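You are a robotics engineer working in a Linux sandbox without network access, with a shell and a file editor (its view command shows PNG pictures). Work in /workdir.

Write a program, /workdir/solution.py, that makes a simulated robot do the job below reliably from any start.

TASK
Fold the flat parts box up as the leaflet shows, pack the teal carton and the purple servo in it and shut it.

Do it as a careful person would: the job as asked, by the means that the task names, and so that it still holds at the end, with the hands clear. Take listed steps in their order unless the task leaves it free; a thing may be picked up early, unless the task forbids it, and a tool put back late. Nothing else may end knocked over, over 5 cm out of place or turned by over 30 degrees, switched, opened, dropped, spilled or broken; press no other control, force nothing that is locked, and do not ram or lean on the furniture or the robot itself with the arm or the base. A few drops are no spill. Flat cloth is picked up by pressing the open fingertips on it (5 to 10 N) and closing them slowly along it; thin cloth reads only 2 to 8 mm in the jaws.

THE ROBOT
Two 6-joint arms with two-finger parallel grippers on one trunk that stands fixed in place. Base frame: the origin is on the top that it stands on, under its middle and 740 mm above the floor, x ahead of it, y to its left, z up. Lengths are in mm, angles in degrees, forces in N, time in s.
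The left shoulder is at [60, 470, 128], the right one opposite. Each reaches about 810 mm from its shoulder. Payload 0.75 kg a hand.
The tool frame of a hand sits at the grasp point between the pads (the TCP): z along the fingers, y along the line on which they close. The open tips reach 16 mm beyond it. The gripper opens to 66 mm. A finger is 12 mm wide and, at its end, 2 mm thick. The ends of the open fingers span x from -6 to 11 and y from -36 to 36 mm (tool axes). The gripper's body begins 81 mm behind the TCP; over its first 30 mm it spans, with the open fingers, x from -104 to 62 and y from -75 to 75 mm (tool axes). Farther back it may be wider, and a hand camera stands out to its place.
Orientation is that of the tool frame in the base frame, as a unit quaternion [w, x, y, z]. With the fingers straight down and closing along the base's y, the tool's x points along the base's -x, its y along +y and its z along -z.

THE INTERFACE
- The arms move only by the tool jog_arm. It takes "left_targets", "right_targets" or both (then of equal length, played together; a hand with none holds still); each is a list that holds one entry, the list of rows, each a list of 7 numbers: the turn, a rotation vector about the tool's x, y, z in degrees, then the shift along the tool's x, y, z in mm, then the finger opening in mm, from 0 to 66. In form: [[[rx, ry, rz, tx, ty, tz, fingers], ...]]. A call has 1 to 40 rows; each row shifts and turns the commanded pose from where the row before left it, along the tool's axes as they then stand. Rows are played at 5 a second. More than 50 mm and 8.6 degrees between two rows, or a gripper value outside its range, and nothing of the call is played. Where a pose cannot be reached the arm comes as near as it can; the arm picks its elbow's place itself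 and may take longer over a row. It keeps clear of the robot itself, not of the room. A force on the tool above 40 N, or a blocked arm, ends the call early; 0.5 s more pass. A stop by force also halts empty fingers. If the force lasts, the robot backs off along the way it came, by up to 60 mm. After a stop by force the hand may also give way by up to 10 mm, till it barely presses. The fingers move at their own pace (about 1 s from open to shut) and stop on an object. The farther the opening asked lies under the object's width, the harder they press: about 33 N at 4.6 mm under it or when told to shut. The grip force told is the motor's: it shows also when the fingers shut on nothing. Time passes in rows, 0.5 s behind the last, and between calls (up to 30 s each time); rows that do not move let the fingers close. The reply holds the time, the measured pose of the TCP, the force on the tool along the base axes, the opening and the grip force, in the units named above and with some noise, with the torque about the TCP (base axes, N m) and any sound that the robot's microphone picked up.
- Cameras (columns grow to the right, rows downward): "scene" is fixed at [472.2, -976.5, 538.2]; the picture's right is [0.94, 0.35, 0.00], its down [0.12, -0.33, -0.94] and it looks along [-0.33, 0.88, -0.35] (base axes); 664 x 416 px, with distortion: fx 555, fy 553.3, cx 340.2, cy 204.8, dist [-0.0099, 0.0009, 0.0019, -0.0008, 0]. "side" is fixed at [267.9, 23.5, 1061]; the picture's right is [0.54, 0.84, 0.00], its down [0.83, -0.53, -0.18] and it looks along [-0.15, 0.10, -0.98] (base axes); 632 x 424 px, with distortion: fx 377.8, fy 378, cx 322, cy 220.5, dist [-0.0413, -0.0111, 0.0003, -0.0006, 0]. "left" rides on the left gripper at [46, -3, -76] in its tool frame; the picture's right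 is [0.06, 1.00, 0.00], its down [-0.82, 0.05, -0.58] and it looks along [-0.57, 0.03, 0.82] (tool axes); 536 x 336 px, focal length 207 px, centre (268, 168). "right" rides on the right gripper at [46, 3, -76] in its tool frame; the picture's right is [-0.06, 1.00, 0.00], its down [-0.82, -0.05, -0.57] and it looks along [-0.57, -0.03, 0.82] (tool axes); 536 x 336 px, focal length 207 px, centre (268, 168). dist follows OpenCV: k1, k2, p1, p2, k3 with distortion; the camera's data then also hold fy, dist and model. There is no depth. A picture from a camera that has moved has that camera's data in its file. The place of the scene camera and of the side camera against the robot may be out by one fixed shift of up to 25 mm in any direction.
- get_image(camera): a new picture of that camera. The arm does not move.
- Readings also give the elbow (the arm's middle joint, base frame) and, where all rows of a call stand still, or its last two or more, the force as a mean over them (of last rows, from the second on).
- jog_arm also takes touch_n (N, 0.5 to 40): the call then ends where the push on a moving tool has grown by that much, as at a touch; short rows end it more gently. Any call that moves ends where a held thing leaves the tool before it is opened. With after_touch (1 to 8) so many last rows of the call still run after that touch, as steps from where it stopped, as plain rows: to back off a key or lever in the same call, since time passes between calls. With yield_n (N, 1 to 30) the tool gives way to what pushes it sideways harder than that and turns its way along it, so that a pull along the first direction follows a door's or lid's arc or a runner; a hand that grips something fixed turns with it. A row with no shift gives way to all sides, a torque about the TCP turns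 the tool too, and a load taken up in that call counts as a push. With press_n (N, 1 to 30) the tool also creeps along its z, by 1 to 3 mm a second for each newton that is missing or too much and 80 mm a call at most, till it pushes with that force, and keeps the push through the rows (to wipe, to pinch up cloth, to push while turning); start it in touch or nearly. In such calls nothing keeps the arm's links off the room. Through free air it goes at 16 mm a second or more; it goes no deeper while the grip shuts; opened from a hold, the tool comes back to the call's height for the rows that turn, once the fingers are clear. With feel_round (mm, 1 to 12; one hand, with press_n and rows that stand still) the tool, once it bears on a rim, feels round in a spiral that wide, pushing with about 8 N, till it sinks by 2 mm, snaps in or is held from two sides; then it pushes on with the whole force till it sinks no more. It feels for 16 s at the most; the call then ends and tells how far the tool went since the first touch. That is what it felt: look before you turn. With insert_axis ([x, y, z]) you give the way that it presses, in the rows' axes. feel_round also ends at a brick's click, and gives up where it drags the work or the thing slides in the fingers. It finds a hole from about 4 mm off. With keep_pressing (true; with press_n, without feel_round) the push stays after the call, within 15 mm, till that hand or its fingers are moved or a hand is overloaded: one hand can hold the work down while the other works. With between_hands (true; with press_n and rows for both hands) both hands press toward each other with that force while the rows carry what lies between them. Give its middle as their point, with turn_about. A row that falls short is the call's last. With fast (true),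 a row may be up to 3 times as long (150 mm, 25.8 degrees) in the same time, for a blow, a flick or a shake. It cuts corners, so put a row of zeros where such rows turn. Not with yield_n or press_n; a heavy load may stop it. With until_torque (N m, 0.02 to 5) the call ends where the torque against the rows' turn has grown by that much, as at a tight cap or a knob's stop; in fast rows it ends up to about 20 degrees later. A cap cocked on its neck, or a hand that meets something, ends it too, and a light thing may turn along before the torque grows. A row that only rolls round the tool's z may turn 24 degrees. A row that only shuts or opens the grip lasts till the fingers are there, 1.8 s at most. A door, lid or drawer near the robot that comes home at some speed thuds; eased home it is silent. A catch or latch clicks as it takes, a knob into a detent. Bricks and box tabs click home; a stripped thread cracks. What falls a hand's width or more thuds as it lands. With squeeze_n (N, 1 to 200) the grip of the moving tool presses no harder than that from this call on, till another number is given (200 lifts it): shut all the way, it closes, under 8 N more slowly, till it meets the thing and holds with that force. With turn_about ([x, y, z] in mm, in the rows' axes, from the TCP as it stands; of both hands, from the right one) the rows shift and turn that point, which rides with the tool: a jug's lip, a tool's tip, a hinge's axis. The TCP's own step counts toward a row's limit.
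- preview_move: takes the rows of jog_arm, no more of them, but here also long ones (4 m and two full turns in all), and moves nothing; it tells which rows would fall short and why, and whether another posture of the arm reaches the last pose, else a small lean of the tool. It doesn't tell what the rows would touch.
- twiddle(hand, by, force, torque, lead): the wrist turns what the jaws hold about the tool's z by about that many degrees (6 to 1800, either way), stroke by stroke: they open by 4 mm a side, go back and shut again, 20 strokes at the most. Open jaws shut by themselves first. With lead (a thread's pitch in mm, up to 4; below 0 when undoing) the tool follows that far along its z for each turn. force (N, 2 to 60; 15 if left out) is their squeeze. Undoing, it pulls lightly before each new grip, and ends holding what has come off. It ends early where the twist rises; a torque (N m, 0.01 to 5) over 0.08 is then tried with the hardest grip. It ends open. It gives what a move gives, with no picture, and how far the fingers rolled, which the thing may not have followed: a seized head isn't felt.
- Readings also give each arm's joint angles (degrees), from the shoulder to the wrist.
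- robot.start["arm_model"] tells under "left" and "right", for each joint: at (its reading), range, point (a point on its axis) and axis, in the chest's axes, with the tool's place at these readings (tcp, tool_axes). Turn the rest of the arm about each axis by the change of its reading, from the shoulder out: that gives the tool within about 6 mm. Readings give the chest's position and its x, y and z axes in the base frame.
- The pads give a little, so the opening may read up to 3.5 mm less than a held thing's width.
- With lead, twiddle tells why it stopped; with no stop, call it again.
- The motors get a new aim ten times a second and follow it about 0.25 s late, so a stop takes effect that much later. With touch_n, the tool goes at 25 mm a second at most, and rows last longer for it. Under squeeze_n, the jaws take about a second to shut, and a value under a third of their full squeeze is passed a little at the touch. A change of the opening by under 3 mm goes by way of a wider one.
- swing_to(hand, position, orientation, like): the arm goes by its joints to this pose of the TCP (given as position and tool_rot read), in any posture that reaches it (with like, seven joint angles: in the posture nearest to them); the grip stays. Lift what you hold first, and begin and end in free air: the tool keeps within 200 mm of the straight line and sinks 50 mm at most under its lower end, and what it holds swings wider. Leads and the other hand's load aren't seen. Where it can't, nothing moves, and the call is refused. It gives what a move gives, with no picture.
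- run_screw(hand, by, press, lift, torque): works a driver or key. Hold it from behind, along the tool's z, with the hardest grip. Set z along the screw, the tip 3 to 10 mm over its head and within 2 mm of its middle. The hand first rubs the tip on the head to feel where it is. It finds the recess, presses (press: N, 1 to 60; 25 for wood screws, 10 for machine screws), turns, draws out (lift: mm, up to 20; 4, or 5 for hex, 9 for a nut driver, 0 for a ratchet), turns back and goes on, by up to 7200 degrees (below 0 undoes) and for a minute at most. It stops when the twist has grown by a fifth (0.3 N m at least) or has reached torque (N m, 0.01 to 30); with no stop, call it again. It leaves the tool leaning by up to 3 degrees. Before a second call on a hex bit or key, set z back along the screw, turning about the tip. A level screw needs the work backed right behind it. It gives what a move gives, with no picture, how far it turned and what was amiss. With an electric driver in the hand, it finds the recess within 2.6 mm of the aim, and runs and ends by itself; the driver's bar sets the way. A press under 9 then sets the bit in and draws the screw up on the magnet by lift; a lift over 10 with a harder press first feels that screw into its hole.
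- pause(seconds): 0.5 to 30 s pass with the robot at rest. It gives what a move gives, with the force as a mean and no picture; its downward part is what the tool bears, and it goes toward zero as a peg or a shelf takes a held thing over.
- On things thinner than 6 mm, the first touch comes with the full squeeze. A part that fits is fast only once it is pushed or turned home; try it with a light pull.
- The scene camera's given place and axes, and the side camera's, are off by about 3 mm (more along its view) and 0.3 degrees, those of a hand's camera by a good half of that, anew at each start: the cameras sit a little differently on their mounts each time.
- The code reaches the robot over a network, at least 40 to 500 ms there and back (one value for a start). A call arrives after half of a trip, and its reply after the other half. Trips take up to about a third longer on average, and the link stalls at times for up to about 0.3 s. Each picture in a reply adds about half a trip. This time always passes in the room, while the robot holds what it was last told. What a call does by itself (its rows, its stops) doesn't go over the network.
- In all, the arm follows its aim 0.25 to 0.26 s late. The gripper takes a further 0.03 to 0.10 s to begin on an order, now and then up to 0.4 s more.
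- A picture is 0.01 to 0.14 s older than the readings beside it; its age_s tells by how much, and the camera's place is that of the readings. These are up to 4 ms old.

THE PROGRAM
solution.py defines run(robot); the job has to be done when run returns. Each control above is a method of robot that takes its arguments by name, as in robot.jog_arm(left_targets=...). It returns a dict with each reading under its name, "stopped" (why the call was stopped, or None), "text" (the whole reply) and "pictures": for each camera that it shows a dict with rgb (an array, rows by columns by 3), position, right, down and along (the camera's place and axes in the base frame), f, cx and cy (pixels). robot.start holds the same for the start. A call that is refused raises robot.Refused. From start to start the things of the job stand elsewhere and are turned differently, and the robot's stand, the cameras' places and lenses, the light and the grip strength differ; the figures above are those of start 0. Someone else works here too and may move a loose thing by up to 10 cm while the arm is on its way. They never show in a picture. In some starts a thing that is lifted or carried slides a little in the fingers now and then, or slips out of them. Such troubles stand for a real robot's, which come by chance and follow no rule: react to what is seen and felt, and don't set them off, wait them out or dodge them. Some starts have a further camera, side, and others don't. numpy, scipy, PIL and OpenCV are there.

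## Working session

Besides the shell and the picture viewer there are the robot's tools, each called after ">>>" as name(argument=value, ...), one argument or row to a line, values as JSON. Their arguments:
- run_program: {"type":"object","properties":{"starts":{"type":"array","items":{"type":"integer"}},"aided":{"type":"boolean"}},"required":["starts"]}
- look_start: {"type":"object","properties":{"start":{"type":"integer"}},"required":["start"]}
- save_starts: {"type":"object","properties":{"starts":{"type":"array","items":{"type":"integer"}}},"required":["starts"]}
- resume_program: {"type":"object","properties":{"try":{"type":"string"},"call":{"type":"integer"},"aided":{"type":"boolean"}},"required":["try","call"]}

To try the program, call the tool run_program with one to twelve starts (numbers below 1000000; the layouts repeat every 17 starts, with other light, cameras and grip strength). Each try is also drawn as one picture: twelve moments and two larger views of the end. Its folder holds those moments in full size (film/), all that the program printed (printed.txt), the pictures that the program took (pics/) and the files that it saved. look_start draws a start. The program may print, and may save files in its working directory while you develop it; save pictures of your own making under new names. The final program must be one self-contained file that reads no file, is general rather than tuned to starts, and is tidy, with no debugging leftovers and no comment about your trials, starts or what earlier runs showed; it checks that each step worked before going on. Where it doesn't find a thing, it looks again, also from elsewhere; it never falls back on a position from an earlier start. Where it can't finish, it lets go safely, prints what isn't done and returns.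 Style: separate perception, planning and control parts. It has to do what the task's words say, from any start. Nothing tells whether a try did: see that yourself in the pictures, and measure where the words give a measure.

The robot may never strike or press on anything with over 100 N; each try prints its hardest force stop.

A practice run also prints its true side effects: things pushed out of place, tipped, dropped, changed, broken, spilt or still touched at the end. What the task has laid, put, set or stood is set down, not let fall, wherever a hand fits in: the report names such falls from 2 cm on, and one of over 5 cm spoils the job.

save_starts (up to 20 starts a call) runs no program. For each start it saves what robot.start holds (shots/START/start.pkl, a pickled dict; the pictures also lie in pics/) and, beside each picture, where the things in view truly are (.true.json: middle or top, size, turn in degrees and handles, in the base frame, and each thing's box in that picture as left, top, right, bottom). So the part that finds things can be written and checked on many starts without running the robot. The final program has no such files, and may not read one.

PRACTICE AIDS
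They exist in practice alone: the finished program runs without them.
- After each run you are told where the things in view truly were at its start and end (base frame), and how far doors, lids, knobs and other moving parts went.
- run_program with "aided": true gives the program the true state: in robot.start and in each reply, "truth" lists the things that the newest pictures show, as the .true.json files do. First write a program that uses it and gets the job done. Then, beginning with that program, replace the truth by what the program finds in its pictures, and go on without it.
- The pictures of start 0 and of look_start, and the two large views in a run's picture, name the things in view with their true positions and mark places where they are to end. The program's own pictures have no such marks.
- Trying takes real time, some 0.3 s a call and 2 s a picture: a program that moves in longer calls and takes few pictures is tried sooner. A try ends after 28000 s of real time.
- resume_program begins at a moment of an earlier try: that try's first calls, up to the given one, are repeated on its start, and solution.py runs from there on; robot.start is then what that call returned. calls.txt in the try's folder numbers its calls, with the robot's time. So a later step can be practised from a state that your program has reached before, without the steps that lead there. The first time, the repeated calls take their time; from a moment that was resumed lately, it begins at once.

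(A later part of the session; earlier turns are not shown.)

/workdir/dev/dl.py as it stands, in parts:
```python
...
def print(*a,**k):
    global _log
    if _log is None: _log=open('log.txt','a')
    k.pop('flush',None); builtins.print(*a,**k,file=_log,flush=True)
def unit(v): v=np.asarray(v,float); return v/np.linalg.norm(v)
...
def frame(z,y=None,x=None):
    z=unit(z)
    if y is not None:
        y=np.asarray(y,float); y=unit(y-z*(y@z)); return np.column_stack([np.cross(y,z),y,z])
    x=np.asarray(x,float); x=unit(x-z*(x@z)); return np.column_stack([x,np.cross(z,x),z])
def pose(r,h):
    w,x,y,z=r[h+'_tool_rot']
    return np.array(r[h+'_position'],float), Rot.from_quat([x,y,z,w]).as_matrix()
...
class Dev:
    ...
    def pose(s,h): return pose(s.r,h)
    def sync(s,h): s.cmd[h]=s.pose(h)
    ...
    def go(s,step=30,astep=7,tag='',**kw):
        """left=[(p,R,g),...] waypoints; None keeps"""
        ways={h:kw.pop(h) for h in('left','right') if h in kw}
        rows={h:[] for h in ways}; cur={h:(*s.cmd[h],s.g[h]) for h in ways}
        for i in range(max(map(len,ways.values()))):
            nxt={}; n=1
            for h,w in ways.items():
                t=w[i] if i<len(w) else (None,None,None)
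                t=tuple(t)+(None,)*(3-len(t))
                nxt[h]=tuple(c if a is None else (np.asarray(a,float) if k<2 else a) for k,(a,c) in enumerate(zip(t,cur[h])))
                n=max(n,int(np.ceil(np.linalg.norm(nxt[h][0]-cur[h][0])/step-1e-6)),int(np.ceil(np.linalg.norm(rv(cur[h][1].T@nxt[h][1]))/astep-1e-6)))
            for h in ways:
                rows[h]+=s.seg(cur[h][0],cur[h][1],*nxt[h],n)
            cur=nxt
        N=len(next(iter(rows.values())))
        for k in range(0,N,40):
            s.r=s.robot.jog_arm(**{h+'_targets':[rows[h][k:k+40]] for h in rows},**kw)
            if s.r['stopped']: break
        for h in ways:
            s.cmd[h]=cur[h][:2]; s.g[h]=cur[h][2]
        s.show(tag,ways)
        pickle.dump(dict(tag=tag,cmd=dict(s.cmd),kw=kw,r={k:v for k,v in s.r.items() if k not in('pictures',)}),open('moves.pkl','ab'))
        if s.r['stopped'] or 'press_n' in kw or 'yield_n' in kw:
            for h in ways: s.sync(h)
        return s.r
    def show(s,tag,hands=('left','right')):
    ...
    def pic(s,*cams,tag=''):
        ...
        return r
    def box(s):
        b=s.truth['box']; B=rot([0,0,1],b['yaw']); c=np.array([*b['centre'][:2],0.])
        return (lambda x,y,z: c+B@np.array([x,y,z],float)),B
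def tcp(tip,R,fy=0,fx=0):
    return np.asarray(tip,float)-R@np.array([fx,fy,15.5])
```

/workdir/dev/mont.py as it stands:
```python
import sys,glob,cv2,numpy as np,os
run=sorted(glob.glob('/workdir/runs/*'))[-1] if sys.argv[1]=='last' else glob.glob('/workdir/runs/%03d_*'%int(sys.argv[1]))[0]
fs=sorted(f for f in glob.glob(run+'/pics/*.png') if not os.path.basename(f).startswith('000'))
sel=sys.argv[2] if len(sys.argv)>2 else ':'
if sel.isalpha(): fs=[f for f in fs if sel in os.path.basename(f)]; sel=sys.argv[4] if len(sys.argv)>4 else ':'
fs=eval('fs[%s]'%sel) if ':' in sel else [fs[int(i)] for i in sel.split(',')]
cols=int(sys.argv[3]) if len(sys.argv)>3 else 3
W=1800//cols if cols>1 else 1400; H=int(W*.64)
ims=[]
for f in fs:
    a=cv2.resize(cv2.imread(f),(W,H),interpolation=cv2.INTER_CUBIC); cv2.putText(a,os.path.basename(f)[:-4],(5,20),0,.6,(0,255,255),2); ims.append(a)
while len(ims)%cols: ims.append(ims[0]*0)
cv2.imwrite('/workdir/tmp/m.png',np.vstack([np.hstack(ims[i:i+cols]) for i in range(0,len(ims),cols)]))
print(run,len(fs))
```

View /workdir/tmp/a.png

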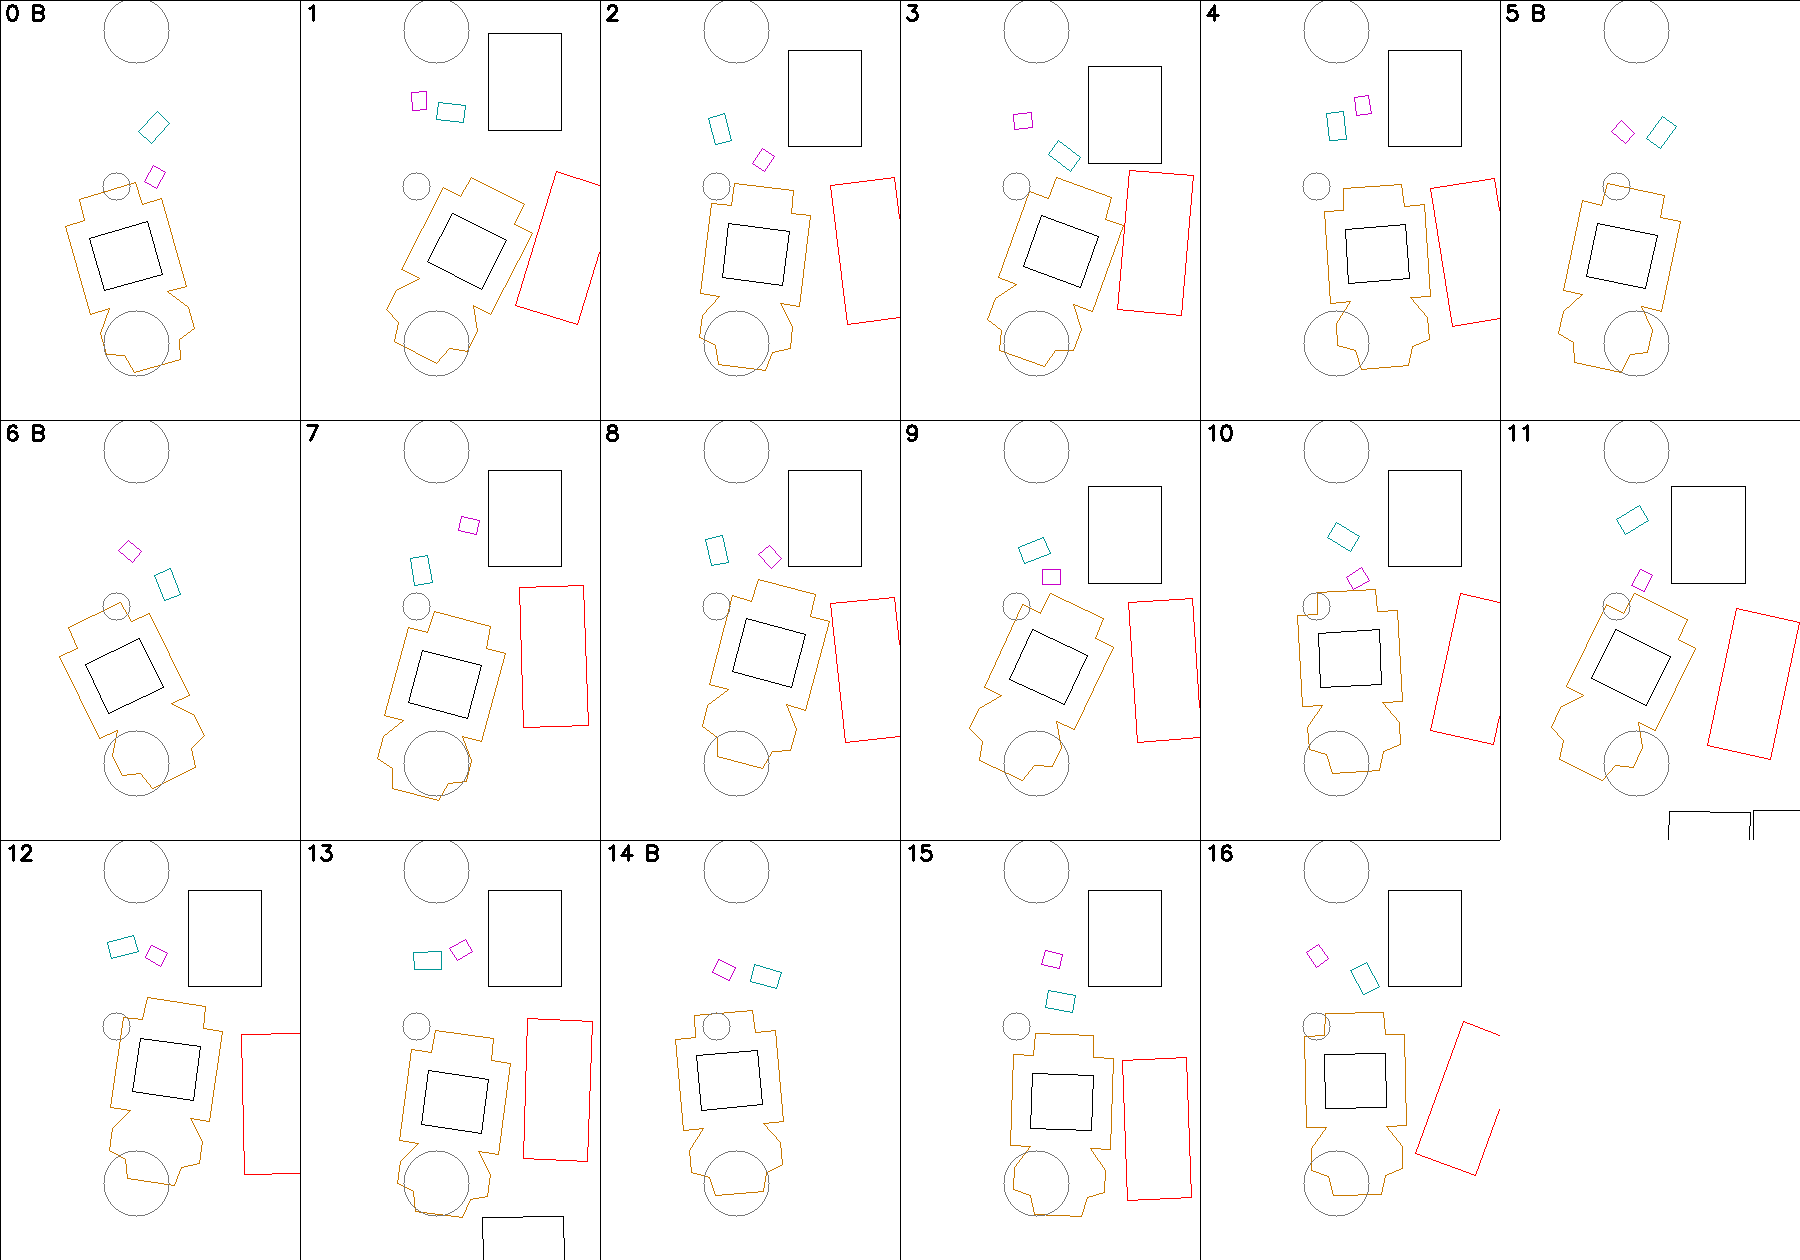

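```bash
cd /workdir; python3 - <<'E'
import re
s=open('dev/dl.py').read()
s=s.replace("""        if s.r['stopped'] or 'press_n' in kw or 'yield_n' in kw:
            for h in ways: s.sync(h)
""","""        st=s.r['stopped'] or ''
        for h in ways:
            p,R=s.pose(h); c=s.cmd[h][0]
            if 'as much as was asked' in st and np.linalg.norm(c-start[h])>1:
                u=unit(c-start[h]); s.cmd[h]=(c+u*((p-c)@u),s.cmd[h][1])
            elif st or 'yield_n' in kw: s.sync(h)
            elif 'press_n' in kw:
                u=s.cmd[h][1]@unit(kw.get('insert_axis',[0,0,1])); s.cmd[h]=(c+u*((p-c)@u),s.cmd[h][1])
""")
s=s.replace("        rows={h:[] for h in ways};","        start={h:s.cmd[h][0] for h in ways}\n        rows={h:[] for h in ways};")
s=s.replace("    def box(s):","""    def press(s,h,n,axis=(0,0,-1),ways=None,rows=6,**kw):
        ax=s.cmd[h][1].T@unit(axis)
        return s.go(**{h:ways or [(None,)]*rows},press_n=n,insert_axis=[float(a) for a in ax],**kw)
    def wait(s,t): s.r=s.robot.pause(seconds=t)
    def box(s):""")
open('dev/dl.py','w').write(s)
E
cat > solution.py <<'E'
import sys; sys.path.insert(0,'/workdir/dev')
from dl import *
def run(robot):
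    d=Dev(robot); P,B=d.box(); N,F='right','left'
    RN=frame([0,0,-1],x=B@[0,1,0])
    d.go(right=[(P(0,30,200),RN,0),(tcp(P(0,30,25),RN),RN,0)],step=45,tag='over')
    d.go(right=[(tcp(P(0,30,-15),RN),)],step=5,touch_n=4,tag='touch'); print(d.r['text'][-600:])
    c=d.cmd[N][0]
    d.press(N,8,ways=[(None,)]*3+[(c+[-40,-45,0],)],step=8,tag='drag'); print(d.r['text'][-500:])
    d.go(right=[(d.cmd[N][0]+[0,0,90],None,66)],tag='up'); d.pic(N); P,B=d.box()
    RF=frame(B@[0,.47,-1],x=B@[0,-1,0])
    RR=frame(B@[.6,0,-1],x=B@[0,1,0]); fy=33*np.sign(RR[:,1]@B@[-1,0,0])
    T=lambda x,z,R=RR: (tcp(P(x,15,z),R,fy),R,66)
    d.go(right=[T(-162,90)],left=[(P(0,-200,230),RF,0)],step=45,tag='pre')
    d.go(right=[T(-162,20)],left=[(tcp(P(0,-50,70),RF),),(tcp(P(0,-50,15),RF),)],tag='low')
    d.go(left=[(tcp(P(0,-50,-20),RF),)],step=5,touch_n=4,tag='touchF')
    d.press(F,15,keep_pressing=True,tag='hold'); print(d.r['text'][-400:])
    d.pic(N); P,B=d.box()
    d.go(right=[T(-160,-15)],step=5,touch_n=4,tag='table')
    c=d.cmd[N][0]
    d.go(right=[(c+B@[25,0,-1],)],step=4,touch_n=8,tag='edge'); d.pic(N)
    c=d.cmd[N][0]
    d.press(N,6,axis=B@[1,0,0],ways=[(None,)]*3+[(c+[0,0,10],),(c+[0,0,40]+B@[10,0,0],)],step=3,tag='lift'); print(d.r['text'][-400:]); d.pic(N)
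    d.go(right=[T(-175,35)],tag='off'); d.pic(N)
E
```

```text
(no output)
```

>>> run_program(
  starts=[12],
  aided=true,
)

```text
start 12: the program ran to its end; ended at 32 s after 17 calls; force stops 0; side effects: post box is still touched; picture: runs/010_start12/film.png
truly, at the start (base frame, mm): flat parts box middle [150.0, -128.0, 2.0], turned 172.0 degrees; teal carton middle [18.0, 239.0, 8.0], turned 15.0 degrees; flat parts box inside top [150.0, -130.0, 3.0], turned 172.0 degrees; purple servo middle [119.0, 213.0, 10.0], turned -28.0 degrees; red t-shirt middle [337.0, 247.0, 40.0]; flat parts box left side middle [270.0, -146.0, 2.0], turned to 0.0 degrees (shut 90.0, open 0.0); box leaflet middle [475.0, -232.0, 133.0], turned -89.0 degrees; flat parts box left front ear middle [285.0, -40.0, 2.0], turned to -0.0 degrees (shut 90.0, open 0.0); white basket middle [325.0, 265.0, 30.0], turned -90.0 degrees; flat parts box left back ear middle [254.0, -253.0, 2.0], turned to 0.0 degrees (shut 90.0, open 0.0); flat parts box front wall middle [167.0, -19.0, 2.0], turned to -0.0 degrees (shut 90.0, open 0.0); flat parts box wall top middle [171.0, 13.0, 2.0], turned to -0.0 degrees (shut 90.0, open 0.0); flat parts box inner wall middle [176.0, 45.0, 2.0], turned to -0.0 degrees (shut 90.0, open 0.0); flat parts box back wall middle [134.0, -238.0, 2.0], turned to -0.0 degrees (shut 90.0, open 0.0); flat parts box left lid wing middle [226.0, -362.0, 2.0], turned to 0.0 degrees (shut 90.0, open 0.0); flat parts box right side middle [31.0, -111.0, 2.0], turned to -0.0 degrees (shut 90.0, open 0.0)
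truly, at the end (base frame, mm): flat parts box middle [118.0, -172.0, 2.0], turned 173.0 degrees; teal carton middle [18.0, 239.0, 8.0], turned 15.0 degrees; flat parts box inside top [117.0, -174.0, 3.0], turned 173.0 degrees; purple servo middle [119.0, 213.0, 10.0], turned -28.0 degrees; flat parts box front wall middle [132.0, -63.0, 2.0], turned to 0.0 degrees (shut 90.0, open 0.0); flat parts box left side middle [237.0, -188.0, 2.0], turned to 0.2 degrees (shut 90.0, open 0.0); flat parts box wall top middle [136.0, -30.0, 2.0], turned to 0.0 degrees (shut 90.0, open 0.0); flat parts box inner wall middle [140.0, 1.0, 2.0], turned to 0.0 degrees (shut 90.0, open 0.0); flat parts box left back ear middle [223.0, -295.0, 2.0], turned to 0.2 degrees (shut 90.0, open 0.0); flat parts box left front ear middle [251.0, -81.0, 2.0], turned to -0.0 degrees (shut 90.0, open 0.0); flat parts box right front ear middle [12.0, -50.0, 2.0], turned to 0.0 degrees (shut 90.0, open 0.0); flat parts box right side middle [-2.0, -157.0, 2.0], turned to 0.2 degrees (shut 90.0, open 0.0); flat parts box back wall middle [104.0, -282.0, 2.0], turned to 0.0 degrees (shut 90.0, open 0.0); flat parts box right back ear middle [-16.0, -264.0, 2.0], turned to 0.2 degrees (shut 90.0, open 0.0); box leaflet middle [475.0, -232.0, 133.0], turned -89.0 degrees; flat parts box left lid wing middle [198.0, -404.0, 2.0], turned to 0.1 degrees (shut 90.0, open 0.0)
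truly, parts that move: flat parts box left side turns from 90 (shut) to 0 (open) degrees: 0 at the start, 0 to 0.2 on the way, 0.2 at the end; flat parts box left front ear turns from 90 (shut) to 0 (open) degrees: -0 at the start, -0 to -0 on the way, -0 at the end; flat parts box left back ear turns from 90 (shut) to 0 (open) degrees: 0 at the start, 0 to 0.2 on the way, 0.2 at the end; flat parts box front wall turns from 90 (shut) to 0 (open) degrees: -0 at the start, -0 to 0.1 on the way, 0 at the end; flat parts box wall top turns from 90 (shut) to 0 (open) degrees: -0 at the start, -0 to -0 on the way, 0 at the end; flat parts box inner wall turns from 90 (shut) to 0 (open) degrees: -0 at the start, -0 to -0 on the way, 0 at the end; flat parts box back wall turns from 90 (shut) to 0 (open) degrees: -0 at the start, -0 to 0.1 on the way, 0 at the end; flat parts box left lid wing turns from 90 (shut) to 0 (open) degrees: 0 at the start, 0 to 0.1 on the way, 0.1 at the end
```

```bash
cd /workdir; dev/L
```

```text
[4.1|3] over right p[ 146.7 -155.4   46.5] dp[0.9 2.3 6. ] dr[ 0.4 -0.4 -0.1] F[-0.1  0.3  4.1] g0.3/25.4 q[ 75   4 122   0  54  -7]  
[6.3|6] touch right p[ 147.6 -154.5   18.8] dp[ 1.8  3.2 18.3] dr[ 0.6 -0.5 -0.1] F[-0.6 -0.9  0.1] g0.3/25.3 q[ 75   8 124   0  48  -7] in row 7 (right hand): F changed by as much as was asked; the  
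8.8]
right_tool_rot: [0.007, -0.655, 0.755, 0.001]
right_ft_force: [-0.6, -0.9, 0.1]
right_wrist_torque: [0.38, -0.02, -0.03]
right_gripper_width: 0.3
right_gripper_force: 25.3
right_joint angles: [74.7, 7.8, 0.0, 123.6, -0.5, 47.8, -6.9]
right_elbow: [87.0, -373.2, 416.7]
right joints allow a turn about the tool's z of: [180.0, -160.0]
chest position: [-0.1, -0.0, 128.0]
chest axes: [[1.0, 0.0, 0.0], [0.0, 1.0, 0.0], [0.0, 0.0, 1.0]]
stopped in row 7 (right hand): the force on the tool changed by as much as was asked; the commanded pose now lies on the row's line, as far along as the tool got
[9.3|11] drag right p[ 115.7 -193.3   18.7] dp[ 9.9  9.4 -0.1] dr[ 2.  -1.1 -0.6] F[ 6.8  8.5 13.8] g0.3/24.3 q[ 79   0 134  -1  44  -2]  
, 411.2, 423.6]
right_position: [115.7, -193.3, 18.7]
right_tool_rot: [0.019, -0.652, 0.758, 0.007]
right_ft_force: [6.8, 8.5, 13.8]
right_wrist_torque: [-0.29, -0.01, 0.02]
right_gripper_width: 0.3
right_gripper_force: 24.3
right_joint angles: [79.2, 0.1, 0.0, 134.2, -1.1, 43.6, -1.5]
right_elbow: [70.2, -409.8, 427.8]
right joints allow a turn about the tool's z of: [170.0, -170.0]
chest position: [-0.1, -0.0, 128.0]
chest axes: [[1.0, 0.0, 0.0001], [0.0, 1.0, -0.0001], [-0.0001, 0.0001, 1.0]]
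[10.8|13] up right p[ 107.6 -206.1   95.8] dp[  1.8  -3.4 -12.9] dr[-0.4 -0.8  0.1] F[ 1.2  1.4 -6.3] g65.9/0.0 q[ 80 -11 128  -1  63  -1]  
   PIC 1  ([117.0, -163.0, 2.0], 173.0, 0) {}
[15.2|19] pre left p[141.9  39.2 228. ] dp[ 0.5  3.7 -2. ] dr[ 0.6 -0.5  0.5] F[-1.7  9.1 -2.7] g0.0/24.3 q[ 76   0  93   9  64 -24]  
[15.2|19] pre right p[ 254.6 -196.1  113.6] dp[-1.2 -0.9 -6.7] dr[ 0.  -0.5  0.3] F[-7.3 -5.8 -1.6] g65.9/0.0 q[ 42  12 102  22  87 -47]  
[17.8|22] low left p[ 129.  -107.    32.4] dp[ 5.1 -0.2  3.4] dr[ 0.1 -0.7  0.3] F[ 0.5 -1.4  3.7] g0.0/24.5 q[ 81  36  78   9  42 -21]  
[17.8|22] low right p[ 257.6 -193.1   47. ] dp[ 1.8  2.1 -3.3] dr[ 0.4 -0.6  0.2] F[0.8 0.3 4.2] g65.9/0.0 q[ 42  19 107  23  77 -52]  
[19.5|24] touchF left p[ 129.  -108.9   22. ] dp[ 5.1 -2.1 28. ] dr[-0.6 -0.8  0.4] F[ 0.2 -5.9 -0.5] g0.0/24.2 q[ 81  37  78   9  40 -22] in row 5 (left hand): F changed by as much as was asked; the c 
[21.5|28] hold left p[ 130.1 -115.7   21.5] dp[ 6.2 -8.9 -0.5] dr[-2.8 -1.   0.5] F[-0.2  3.4 16.7] g0.0/23.7 q[ 81  37  79  10  37 -22]  
3]
right_mean force: [1.27, 1.21, 0.08]
right_wrist_torque: [-0.1, 0.09, 0.05]
right_gripper_width: 65.9
right_gripper_force: 0.1
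right_joint angles: [41.5, 18.8, 0.0, 106.6, 23.2, 76.7, -51.7]
right_elbow: [177.1, -370.2, 395.8]
left joints allow a turn about the tool's z of: [150.0, -190.0]
chest position: [-0.1, -0.0, 128.0]
chest axes: [[1.0, 0.0, 0.0001], [0.0, 1.0, 0.0], [-0.0001, 0.0, 1.0]]
   PIC 2  ([118.0, -172.0, 2.0], 173.0, 0) {}
[23.4|33] table right p[ 256.  -195.4   41.8] dp[ 1.2  8.5 26.5] dr[ 0.3 -0.4  0.2] F[-3.7 -2.2 -3. ] g65.9/0.0 q[ 41  19 107  23  76 -52] in row 3 (right hand): F changed by as much as was asked; the  
[24.9|35] edge right p[ 252.4 -194.    40.8] dp[21.6  0.1 -0.5] dr[ 0.2 -0.3  0.2] F[-4.2 -3.  -2. ] g65.9/0.1 q[ 42  19 108  23  76 -52] in row 3 (right hand): F changed by as much as was asked; the  
   PIC 3  ([118.0, -172.0, 2.0], 173.0, 0) {}
[29.7|43] lift right p[ 190.1 -185.7   80.5] dp[-52.    9.8  -1.6] dr[-0.1 -0.6  0.2] F[ 6.6  8.3 -3.3] g65.9/0.1 q[ 50   9 114  26  76 -44]  
ght_ft_force: [6.6, 8.3, -3.3]
right_wrist_torque: [0.14, -0.37, -0.03]
right_gripper_width: 65.9
right_gripper_force: 0.1
right_joint angles: [49.8, 8.8, 0.0, 114.1, 25.7, 76.5, -43.8]
right_elbow: [125.7, -390.6, 416.4]
right joints allow a turn about the tool's z of: [210.0, -130.0]
chest position: [-0.1, -0.0, 128.0]
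chest axes: [[1.0, 0.0, 0.0001], [0.0, 1.0, -0.0001], [-0.0001, 0.0001, 1.0]]
   PIC 4  ([118.0, -172.0, 2.0], 173.0, 0) {}
[31.6|47] off right p[ 265.9 -202.5   69.3] dp[-3.8  3.2  4. ] dr[ 0.4 -0.6 -0. ] F[-7.2 -5.3  0.1] g65.9/0.0 q[ 40  16 105  22  81 -52]  
   PIC 5  ([118.0, -172.0, 2.0], 173.0, 0) {}
```

```bash
cd /workdir; cat > solution.py <<'E'
import sys; sys.path.insert(0,'/workdir/dev')
from dl import *
def run(robot):
    d=Dev(robot); d.pic('right'); P,B=d.box(); N,F='right','left'
    RR=frame(B@[.6,0,-1],x=B@[0,1,0]); fy=33*np.sign(RR[:,1]@B@[-1,0,0])
    T=lambda x,z,R=RR: (tcp(P(x,15,z),R,fy),R,66)
    def A(a,r=42,R=RR):
        a=np.radians(a); return T(-91.5-r*np.cos(a)-1.5*np.sin(a),1.5+r*np.sin(a),R)
    tip=lambda: B.T@(d.pose(N)[0]+d.pose(N)[1]@[0,fy,15.5]-P(0,0,0))
    print(robot.preview_move(right_targets=[[[0,0,0,0,0,-10,66]]])['text'])
    d.go(right=[T(-163,8)],tag='low'); print(tip())
    d.press(N,3,rows=5,tag='table'); print(tip())
    c=d.cmd[N][0]
    d.press(N,2,ways=[(c+B@[-150-tip()[0]+8,0,0],)],step=4,tag='slide'); print(tip())
    c=d.cmd[N][0]
    d.press(N,6,axis=B@[1,0,0],ways=[(None,)]*3+[(c+[0,0,12],),(c+[0,0,42]+B@[10,0,0],)],step=3,tag='lift'); print(tip()); d.pic(N)
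    d.go(right=[T(-175,35)],tag='off'); d.pic(N); P,B=d.box()
    d.go(right=[T(-165,8)],tag='low'); print(tip())
    d.press(N,2,rows=4,tag='table'); print(tip())
    d.go(right=[T(-135,2)]+[A(a) for a in range(20,141,15)],step=10,tag='fold'); print(tip()); d.pic(N)
    for w in (5,10,30,30):
        d.wait(w); d.pic(N)
        d.go(right=[A(110),A(80),T(-140,38)],step=25,tag='back'); d.pic(N)
        d.go(right=[A(80),A(110),A(125),A(140)],step=15,tag='fold')
    d.go(right=[A(110),A(80),T(-140,38)],step=25,tag='back'); d.wait(30); d.pic(N,'scene')
E
```

```text
(no output)
```

>>> resume_program(
  try="010_start12",
  call=17,
  aided=true,
)

```text
start 12: the program ran to its end; ended at 182 s after 37 calls; force stops 0; side effects: post box is still touched; picture: runs/011_start12/film.png
truly, at the start (base frame, mm): flat parts box middle [150.0, -128.0, 2.0], turned 172.0 degrees; teal carton middle [18.0, 239.0, 8.0], turned 15.0 degrees; flat parts box inside top [150.0, -130.0, 3.0], turned 172.0 degrees; purple servo middle [119.0, 213.0, 10.0], turned -28.0 degrees; red t-shirt middle [337.0, 247.0, 40.0]; flat parts box left side middle [270.0, -146.0, 2.0], turned to 0.0 degrees (shut 90.0, open 0.0); box leaflet middle [475.0, -232.0, 133.0], turned -89.0 degrees; flat parts box left front ear middle [285.0, -40.0, 2.0], turned to -0.0 degrees (shut 90.0, open 0.0); white basket middle [325.0, 265.0, 30.0], turned -90.0 degrees; flat parts box left back ear middle [254.0, -253.0, 2.0], turned to 0.0 degrees (shut 90.0, open 0.0); flat parts box front wall middle [167.0, -19.0, 2.0], turned to -0.0 degrees (shut 90.0, open 0.0); flat parts box wall top middle [171.0, 13.0, 2.0], turned to -0.0 degrees (shut 90.0, open 0.0); flat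 parts box inner wall middle [176.0, 45.0, 2.0], turned to -0.0 degrees (shut 90.0, open 0.0); flat parts box back wall middle [134.0, -238.0, 2.0], turned to -0.0 degrees (shut 90.0, open 0.0); flat parts box left lid wing middle [226.0, -362.0, 2.0], turned to 0.0 degrees (shut 90.0, open 0.0); flat parts box right side middle [31.0, -111.0, 2.0], turned to -0.0 degrees (shut 90.0, open 0.0)
truly, at the end (base frame, mm): flat parts box middle [104.0, -173.0, 2.0], turned 168.0 degrees; teal carton middle [18.0, 239.0, 8.0], turned 15.0 degrees; flat parts box inside top [104.0, -175.0, 3.0], turned 168.0 degrees; purple servo middle [119.0, 213.0, 10.0], turned -28.0 degrees; flat parts box left side middle [199.0, -193.0, 30.0], turned to 80.1 degrees (shut 90.0, open 0.0); flat parts box front wall middle [128.0, -65.0, 2.0], turned to 0.0 degrees (shut 90.0, open 0.0); flat parts box wall top middle [134.0, -33.0, 2.0], turned to -0.0 degrees (shut 90.0, open 0.0); flat parts box left front ear middle [222.0, -88.0, 30.0], turned to -1.1 degrees (shut 90.0, open 0.0); flat parts box left back ear middle [176.0, -298.0, 30.0], turned to -1.1 degrees (shut 90.0, open 0.0); flat parts box inner wall middle [141.0, -2.0, 2.0], turned to -0.0 degrees (shut 90.0, open 0.0); flat parts box right front ear middle [9.0, -42.0, 2.0], turned to 0.0 degrees (shut 90.0, open 0.0); flat parts box right side middle [-14.0, -147.0, 2.0], turned to 0.1 degrees (shut 90.0, open 0.0); flat parts box back wall middle [81.0, -281.0, 2.0], turned to 0.0 degrees (shut 90.0, open 0.0); flat parts box right back ear middle [-36.0, -253.0, 2.0], turned to 0.1 degrees (shut 90.0, open 0.0); flat parts box left lid wing middle [165.0, -411.0, 2.0], turned to 0.0 degrees (shut 90.0, open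 0.0); box leaflet middle [475.0, -232.0, 133.0], turned -89.0 degrees
truly, parts that move: flat parts box left side turns from 90 (shut) to 0 (open) degrees: 0 at the start, 0 to 134.8 on the way, 80.1 at the end; flat parts box left front ear turns from 90 (shut) to 0 (open) degrees: -0 at the start, -1.2 to -0 on the way, -1.1 at the end; flat parts box left back ear turns from 90 (shut) to 0 (open) degrees: 0 at the start, -1.2 to 0.2 on the way, -1.1 at the end; flat parts box front wall turns from 90 (shut) to 0 (open) degrees: -0 at the start, -0 to 0.1 on the way, 0 at the end; flat parts box wall top turns from 90 (shut) to 0 (open) degrees: -0 at the start, -0 to -0 on the way, -0 at the end; flat parts box inner wall turns from 90 (shut) to 0 (open) degrees: -0 at the start, -0 to -0 on the way, -0 at the end; flat parts box back wall turns from 90 (shut) to 0 (open) degrees: -0 at the start, -0 to 0.1 on the way, 0 at the end; flat parts box left lid wing turns from 90 (shut) to 0 (open) degrees: 0 at the start, 0 to 0 on the way, 0 at the end
```

```bash
cd /workdir; dev/L | cut -c1-190
```

```text
   PIC 1  ([117.0, -171.0, 2.0], 172.0, 0) {}
every row is in reach
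[33.2|3] low right p[ 260.  -205.4   41.1] dp[3.8 0.3 2.8] dr[ 0.2 -0.6  0.4] F[1.4 0.9 5.1] g65.9/0.1 q[ 40  18 109  23  76 -53]  
[-167.    13.9   11. ]
[35.1|5] table right p[ 259.3 -205.9   34.9] dp[ 3.1 -0.2 -3.4] dr[ 0.1 -0.5  0.4] F[ 0.3 -1.2  3.7] g65.9/0.1 q[ 40  19 109  23  75 -53]  
[-166.3   14.5    4.8]
[37.3|9] slide right p[ 250.7 -206.3   33. ] dp[18.6 -4.  -1.9] dr[ 1.  -1.6 -0.9] F[15.6  4.3  7.4] g65.9/0.0 q[ 40  17 112  24  72 -53]  
[-158.4   16.1    3.3]
[41.7|13] lift right p[ 194.3 -197.4   67.5] dp[-27.9   3.5  -7.5] dr[-0.5 -0.1  0.4] F[ 5.9  6.8 -4.8] g65.9/0.1 q[ 48   9 116  26  75 -46]  
[-100.6   15.5   37.3]
   PIC 2  ([115.0, -171.0, 2.0], 171.0, 0) {'left side': 1.0}
[43.5|17] off right p[ 263.4 -207.4   63.9] dp[-4.7 -0.  -1.4] dr[-0.  -0.1  0.1] F[-6.8 -4.9  0.2] g65.9/0.1 q[ 39  16 107  22  80 -52]  
   PIC 3  ([115.0, -171.0, 2.0], 171.0, 0) {'left side': 1.0}
[45.0|19] low right p[ 254.9 -207.9   39.8] dp[-0.6  0.9  1.5] dr[ 0.  -0.4  0.3] F[1.2 1.3 3.4] g65.9/0.0 q[ 40  18 110  23  75 -53]  
[-164.5   14.     9.7]
[46.6|21] table right p[ 254.1 -208.5   35.8] dp[-1.4  0.3 -2.5] dr[ 0.  -0.2  0.3] F[-0.3 -0.9  3.9] g65.9/0.1 q[ 40  18 110  23  75 -53]  
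[-163.7   14.8    5.6]
[51.8|28] fold right p[ 157.2 -194.9   56.9] dp[ 5.1 -2.5 -1.9] dr[-0.2 -0.6 -0.3] F[8.2 3.9 2.5] g65.9/0.1 q[ 53   7 122  28  69 -43]  
[-66.1  16.8  26.9]
   PIC 4  ([105.0, -172.0, 2.0], 168.0, 0) {'left side': 130.9}
   PIC 5  ([105.0, -172.0, 2.0], 168.0, 0) {'left side': 131.7}
[60.1|38] back right p[ 226.3 -206.    66. ] dp[-4.5 -1.1 -2.3] dr[-0.  -0.2  0.1] F[-6.3 -5.4 -0.6] g65.9/0.1 q[ 43  12 113  24  77 -49]  
   PIC 6  ([105.0, -172.0, 2.0], 168.0, 0) {'left side': 76.7}
[62.7|43] fold right p[ 155.1 -194.6   56.5] dp[ 3.  -2.2 -2.3] dr[-0.1 -0.3  0. ] F[6.7 4.9 1.6] g65.9/0.0 q[ 53   7 122  28  69 -43]  
   PIC 7  ([105.0, -172.0, 2.0], 168.0, 0) {'left side': 134.5, 'left front ear': -0.6, 'left back ear': -0.6}
[75.5|57] back right p[ 225.7 -205.6   65.9] dp[-5.1 -0.7 -2.4] dr[-0.1 -0.1  0.1] F[-6.5 -5.3  1.4] g65.9/0.2 q[ 43  12 113  24  77 -49]  
   PIC 8  ([105.0, -172.0, 2.0], 168.0, 0) {'left side': 79.9, 'left front ear': -0.6, 'left back ear': -0.6}
[78.1|61] fold right p[ 155.1 -194.1   56. ] dp[ 3.  -1.7 -2.8] dr[-0.3 -0.4 -0.1] F[8.9 4.4 3.3] g65.9/0.1 q[ 53   7 122  28  69 -43]  
   PIC 9  ([104.0, -172.0, 2.0], 168.0, 0) {'left side': 134.8, 'left front ear': -1.2, 'left back ear': -1.2}
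[111.0|95] back right p[ 226.8 -205.6   66. ] dp[-4.  -0.7 -2.3] dr[-0.  -0.2  0.1] F[-6.8 -5.1 -0.8] g65.9/0.0 q[ 43  12 113  24  77 -49]  
   PIC 10  ([104.0, -172.0, 2.0], 168.0, 0) {'left side': 80.2, 'left front ear': -1.2, 'left back ear': -1.2}
[113.6|99] fold right p[ 155.1 -194.6   56.6] dp[ 3.  -2.2 -2.2] dr[-0.3 -0.3 -0. ] F[6.3 5.5 1.5] g65.9/0.0 q[ 53   7 122  28  69 -44]  
   PIC 11  ([104.0, -173.0, 2.0], 168.0, 0) {'left side': 134.5, 'left front ear': -1.2, 'left back ear': -1.1}
[146.4|144] back right p[ 226.8 -206.    66.4] dp[-4.  -1.1 -1.9] dr[-0.  -0.2  0.1] F[-6.6 -4.8 -0.6] g65.9/0.0 q[ 43  12 113  24  77 -49]  
   PIC 12  ([104.0, -173.0, 2.0], 168.0, 0) {'left side': 80.2, 'left front ear': -1.2, 'left back ear': -1.1}
[149.1|149] fold right p[ 155.1 -194.9   56. ] dp[ 3.  -2.5 -2.8] dr[-0.3 -0.4 -0.1] F[6.6 3.9 2.9] g65.9/0.0 q[ 53   7 122  28  69 -43]  
[150.6|151] back right p[ 226.5 -205.8   66. ] dp[-4.3 -0.9 -2.3] dr[-0.  -0.2  0.1] F[-6.4 -5.1 -0.1] g65.9/0.0 q[ 43  12 113  24  77 -49]  
   PIC 14  ([104.0, -173.0, 2.0], 168.0, 0) {'left side': 80.1, 'left front ear': -1.1, 'left back ear': -1.1}
```

```bash
cd /workdir; cat > dev/ops.py <<'E'
from dl import *
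def tipof(d,h,fy=0):
    P,B=d.box(); p,R=d.pose(h); return B.T@(p+R@[0,fy,15.5]-P(0,0,0))
def side(d,N,s,Y=30,top=142):
    P,B=d.box()
    R=frame(B@[-.6*s,0,-1],x=B@[0,1,0]); sg=np.sign(R[:,1]@B@[s,0,0])
    T=lambda x,z,g=66: (tcp(P(s*x,Y,z),R,sg*g/2),R,g)
    def A(a,r=42,g=66):
        a=np.radians(a); return T(91.5+r*np.cos(a)+1.5*np.sin(a),1.5+r*np.sin(a),g)
    tip=lambda: print('   tip',tipof(d,N,sg*33))
    d.go(**{N:[T(160,95)]},tag='over',step=45); d.pic(N); P,B=d.box()
    d.go(**{N:[T(158,6)]},tag='low'); tip()
    d.press(N,4,rows=6,tag='table'); tip()
    z=tipof(d,N,sg*33)[2]
    d.go(**{N:[T(135,z)]},step=8,tag='edge'); tip()
    d.go(**{N:[A(a) for a in np.linspace(20,top,9)]},step=10,tag='fold'); tip()
    d.wait(4); d.pic(N)
    d.go(**{N:[A(110),A(80),T(135,50),T(135,100)]},step=25,tag='back'); d.pic(N)
def ear(d,h,sx,sy,gap=24):
    P,B=d.box()
    R=frame(B@[0,-.15*sy,-1],x=B@[0,sy,0])
    def I(x,y,g,z=36): return (tcp(P(sx*(x+g/2),sy*y,z),R),R,g)
    d.go(**{h:[I(118,116,40,95)]},tag='over',step=45); d.pic(h); P,B=d.box()
    d.go(**{h:[I(118,116,40,33)]},tag='down'); print('   tip',tipof(d,h))
    d.go(**{h:[I(100,118,40),I(78,111,44),I(63,95,46),I(59,78,46),I(62,62,42),I(68,52,35)]},step=12,tag='sweep'); print('   tip',tipof(d,h)); d.pic(h)
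    d.go(**{h:[I(102-gap,52,gap)]},step=4,tag='pinch'); d.wait(3); d.pic(h)
    d.go(**{h:[I(64,56,44),I(56,80,54),I(56,92,54),I(56,92,54,100)]},step=20,tag='off'); d.pic(h)
E
cat > solution.py <<'E'
import sys; sys.path.insert(0,'/workdir/dev')
from ops import *
def run(robot):
    d=Dev(robot); d.pic('right'); N,F='right','left'
    d.go(right=[(d.cmd[N][0]+[0,0,60],)])
    P,B=d.box()
    d.go(right=[(P(0,130,140),frame([0,0,-1],x=B@[0,1,0]))],step=45)
    side(d,N,1)
    d.go(right=[(P(60,120,130),frame([0,0,-1],x=B@[0,1,0]))],step=45)
    ear(d,N,1,1); ear(d,N,-1,1); d.pic('scene','side')
E
```

```text
(no output)
```

>>> resume_program(
  try="011_start12",
  call=54,
  aided=true,
)

```text
start 12: the program ran to its end; ended at 234 s after 36 calls; force stops 1, the hardest at 40 N; side effects: post box is still touched; picture: runs/012_start12/film.png
truly, at the start (base frame, mm): flat parts box middle [150.0, -128.0, 2.0], turned 172.0 degrees; teal carton middle [18.0, 239.0, 8.0], turned 15.0 degrees; flat parts box inside top [150.0, -130.0, 3.0], turned 172.0 degrees; purple servo middle [119.0, 213.0, 10.0], turned -28.0 degrees; red t-shirt middle [337.0, 247.0, 40.0]; flat parts box left side middle [270.0, -146.0, 2.0], turned to 0.0 degrees (shut 90.0, open 0.0); box leaflet middle [475.0, -232.0, 133.0], turned -89.0 degrees; flat parts box left front ear middle [285.0, -40.0, 2.0], turned to -0.0 degrees (shut 90.0, open 0.0); white basket middle [325.0, 265.0, 30.0], turned -90.0 degrees; flat parts box left back ear middle [254.0, -253.0, 2.0], turned to 0.0 degrees (shut 90.0, open 0.0); flat parts box front wall middle [167.0, -19.0, 2.0], turned to -0.0 degrees (shut 90.0, open 0.0); flat parts box wall top middle [171.0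, 13.0, 2.0], turned to -0.0 degrees (shut 90.0, open 0.0); flat parts box inner wall middle [176.0, 45.0, 2.0], turned to -0.0 degrees (shut 90.0, open 0.0); flat parts box back wall middle [134.0, -238.0, 2.0], turned to -0.0 degrees (shut 90.0, open 0.0); flat parts box left lid wing middle [226.0, -362.0, 2.0], turned to 0.0 degrees (shut 90.0, open 0.0); flat parts box right side middle [31.0, -111.0, 2.0], turned to -0.0 degrees (shut 90.0, open 0.0)
truly, at the end (base frame, mm): flat parts box middle [109.0, -173.0, 2.0], turned 169.0 degrees; teal carton middle [18.0, 239.0, 8.0], turned 15.0 degrees; flat parts box inside top [108.0, -175.0, 3.0], turned 169.0 degrees; purple servo middle [119.0, 213.0, 10.0], turned -28.0 degrees; flat parts box front wall middle [130.0, -64.0, 2.0], turned to 0.0 degrees (shut 90.0, open 0.0); flat parts box wall top middle [136.0, -33.0, 2.0], turned to -0.0 degrees (shut 90.0, open 0.0); flat parts box left back ear middle [206.0, -302.0, 2.0], turned to 0.1 degrees (shut 90.0, open 0.0); flat parts box inner wall middle [142.0, -1.0, 2.0], turned to -0.0 degrees (shut 90.0, open 0.0); flat parts box left front ear middle [247.0, -90.0, 2.0], turned to 0.0 degrees (shut 90.0, open 0.0); flat parts box right front ear middle [11.0, -44.0, 2.0], turned to 0.0 degrees (shut 90.0, open 0.0); flat parts box back wall middle [87.0, -282.0, 2.0], turned to 0.0 degrees (shut 90.0, open 0.0); flat parts box left side middle [227.0, -196.0, 2.0], turned to 0.0 degrees (shut 90.0, open 0.0); flat parts box right side middle [-10.0, -150.0, 2.0], turned to 0.1 degrees (shut 90.0, open 0.0); flat parts box left lid wing middle [174.0, -410.0, 2.0], turned to 0.0 degrees (shut 90.0, open 0.0); flat parts box lid middle [67.0, -385.0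, 2.0], turned to -0.0 degrees (shut 90.0, open 0.0); flat parts box right back ear middle [-30.0, -256.0, 2.0], turned to 0.1 degrees (shut 90.0, open 0.0)
truly, parts that move: flat parts box left side turns from 90 (shut) to 0 (open) degrees: 0 at the start, 0 to 1 on the way, 0 at the end; flat parts box left front ear turns from 90 (shut) to 0 (open) degrees: -0 at the start, -0 to -0 on the way, 0 at the end; flat parts box left back ear turns from 90 (shut) to 0 (open) degrees: 0 at the start, 0 to 0.2 on the way, 0.1 at the end; flat parts box front wall turns from 90 (shut) to 0 (open) degrees: -0 at the start, -0 to 0.1 on the way, 0 at the end; flat parts box wall top turns from 90 (shut) to 0 (open) degrees: -0 at the start, -0 to -0 on the way, -0 at the end; flat parts box inner wall turns from 90 (shut) to 0 (open) degrees: -0 at the start, -0 to -0 on the way, -0 at the end; flat parts box back wall turns from 90 (shut) to 0 (open) degrees: -0 at the start, -0 to -0 on the way, 0 at the end; flat parts box left lid wing turns from 90 (shut) to 0 (open) degrees: 0 at the start, 0 to 0 on the way, 0 at the end
```

```bash
cd /workdir; dev/L | cut -c1-190; tail -2 runs/011_start12/calls.txt
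```

```text
   PIC 1  ([109.0, -173.0, 2.0], 169.0, 0) {}
[182.8|5]  right p[ 228.3 -205.3  118.9] dp[-1.2 -0.3 -7.4] dr[-0.6  0.9  0.1] F[ 0.7  2.  -5.3] g65.9/0.1 q[ 43   8 107  23  87 -45]  
[184.7|9]  right p[  84.9 -300.2  139. ] dp[ 0.7  0.4 -1. ] dr[ 0.3 -0.2  0.1] F[1.7 6.1 0.5] g65.9/0.0 q[ 82 -35 138   0  76   3]  
[186.6|12] over right p[ -31.  -180.8  123.2] dp[ 2.8 -5.  -2.1] dr[-0.  -0.   0.2] F[ 4.  -6.5 -1.7] g65.9/0.0 q[122   6 109 -22  88  48]  
   PIC 2  ([109.0, -173.0, 2.0], 169.0, 0) {}
[188.4|17] low right p[ -31.7 -176.9   38.5] dp[ 0.2 -0.7  2.2] dr[ 0.2 -0.4  0.3] F[-2.8  0.4  4.3] g65.9/0.2 q[122  15 114 -24  74  54]  
   tip [157.5  30.7   8.1]
[190.4|20] table right p[ -31.2 -176.8   27.7] dp[ 0.7 -0.6 -8.6] dr[ 0.2 -0.4  0.3] F[-1.1  1.   4.2] g65.9/0.1 q[122  17 115 -24  72  55]  
   tip [157.   30.5  -2.7]
[191.8|23] edge right p[ -28.4 -178.    24.1] dp[-19.1   2.6  -3.5] dr[1.4 0.7 1.9] F[-19.   16.2  -4.1] g65.9/0.1 q[122  16 117 -25  69  55]  
   tip [154.8  31.1  -5.8]
[193.2|27] fold right p[ -28.4 -182.1   31.1] dp[-93.4  12.9 -26.5] dr[0.8 1.3 2.4] F[ 1.6 -3.7  3.2] g65.9/0.1 q[122  14 118 -24  70  53] in row 4 (right hand): F passed its limit at 40 N (
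   tip [154.2  35.7   1.4]
   PIC 3  ([109.0, -173.0, 2.0], 169.0, 0) {}
[200.9|41] back right p[  -7.9 -180.6  122.7] dp[ 1.4 -0.  -7.6] dr[-0.8 -0.7  0. ] F[-0.1  2.3 -6.8] g65.9/0.1 q[119   5 111 -24  87  45]  
   PIC 4  ([109.0, -173.0, 2.0], 169.0, 0) {}
[203.2|46]  right p[  27.4 -277.3  129. ] dp[ 0.2  2.  -1. ] dr[-0.1 -0.6  0.1] F[-2.2  5.4  2.6] g65.9/0.0 q[100 -28 136   0  72  21]  
[204.3|48] over right p[ -46.8 -265.7  108.9] dp[ 2.2 -2.9 -1.4] dr[-0.5 -0.  -0.4] F[ 3.1 -4.3  0.5] g39.9/0.0 q[122 -24 137  -6  61  47]  
   PIC 5  ([109.0, -173.0, 2.0], 169.0, 0) {}
[206.2|53] down right p[ -49.6 -261.2   49.6] dp[-0.6  1.6  1.3] dr[ 0.4  0.2 -0.3] F[0.2 0.2 5.5] g39.9/0.1 q[123 -16 144  -8  45  49]  
   tip [138.9 114.5  34.3]
[209.1|57] sweep right p[  15.7 -212.9   49.1] dp[ 1.  -2.9 -2.2] dr[-0.1 -0.1 -0.1] F[-0.2 -6.2  1.8] g35.0/0.1 q[102 -11 140  -5  44  27]  
   tip [83.9 54.7 33.8]
   PIC 6  ([109.0, -173.0, 2.0], 169.0, 0) {}
[210.8|60] pinch right p[  11.7 -210.4   49.3] dp[ 1.4 -1.3 -2. ] dr[-0.1  0.3 -0. ] F[ 1.8 -5.8  0. ] g23.7/0.0 q[103 -11 139  -5  44  27]  
   PIC 7  ([109.0, -173.0, 2.0], 169.0, 0) {}
[217.3|71] off right p[  10.6 -250.7  109.1] dp[ 1.1 -1.  -6.2] dr[-0.7 -0.4 -0.3] F[ 0.9  2.4 -6.6] g53.6/0.1 q[106 -25 138  -5  60  30]  
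   PIC 8  ([109.0, -173.0, 2.0], 169.0, 0) {}
[219.7|75] over right p[ 217.8 -317.7  106.1] dp[-4.1 -2.2 -4.2] dr[-0.2  1.1  0. ] F[-5.3 -3.5 -0.7] g39.4/0.0 q[ 39 -26 139   7  61 -43]  
   PIC 9  ([109.0, -173.0, 2.0], 169.0, 0) {}
[221.4|78] down right p[ 220.8 -314.3   48.4] dp[-1.1  1.2  0.1] dr[ 0.3  0.5 -0.1] F[0.8 1.  5.2] g39.4/0.0 q[ 39 -18 146   8  46 -46]  
   tip [-136.6  115.    33.1]
[224.4|82] sweep right p[ 178.7 -245.2   48.2] dp[-3.9 -2.6 -3.1] dr[-0.2  0.5 -0.2] F[-2.1 -7.   2. ] g34.6/0.0 q[ 60 -12 141   5  44 -22]  
   tip [-82.1  55.3  32.9]
   PIC 10  ([109.0, -173.0, 2.0], 169.0, 0) {}
[226.1|86] pinch right p[ 183.  -244.1   47.8] dp[-4.  -0.6 -3.5] dr[-0.2  0.5  0.1] F[-3.9 -5.   0.5] g23.5/0.0 q[ 59 -12 141   5  44 -23]  
   PIC 11  ([109.0, -173.0, 2.0], 169.0, 0) {}
[232.7|95] off right p[ 169.  -281.9  108.1] dp[-3.5 -0.5 -7.2] dr[-0.4  1.2  0.3] F[ 0.8  2.3 -7.5] g54.1/0.1 q[ 56 -27 140   4  60 -25]  
   PIC 12  ([109.0, -173.0, 2.0], 169.0, 0) {}
   PIC 14  ([109.0, -173.0, 2.0], 169.0, 0) {}
53 181.7 s get_image
54 182.2 s get_image
```

```bash
cd /workdir; python3 dev/mont.py last 1,2,12,13 2
```

```text
/workdir/runs/012_start12 4
```

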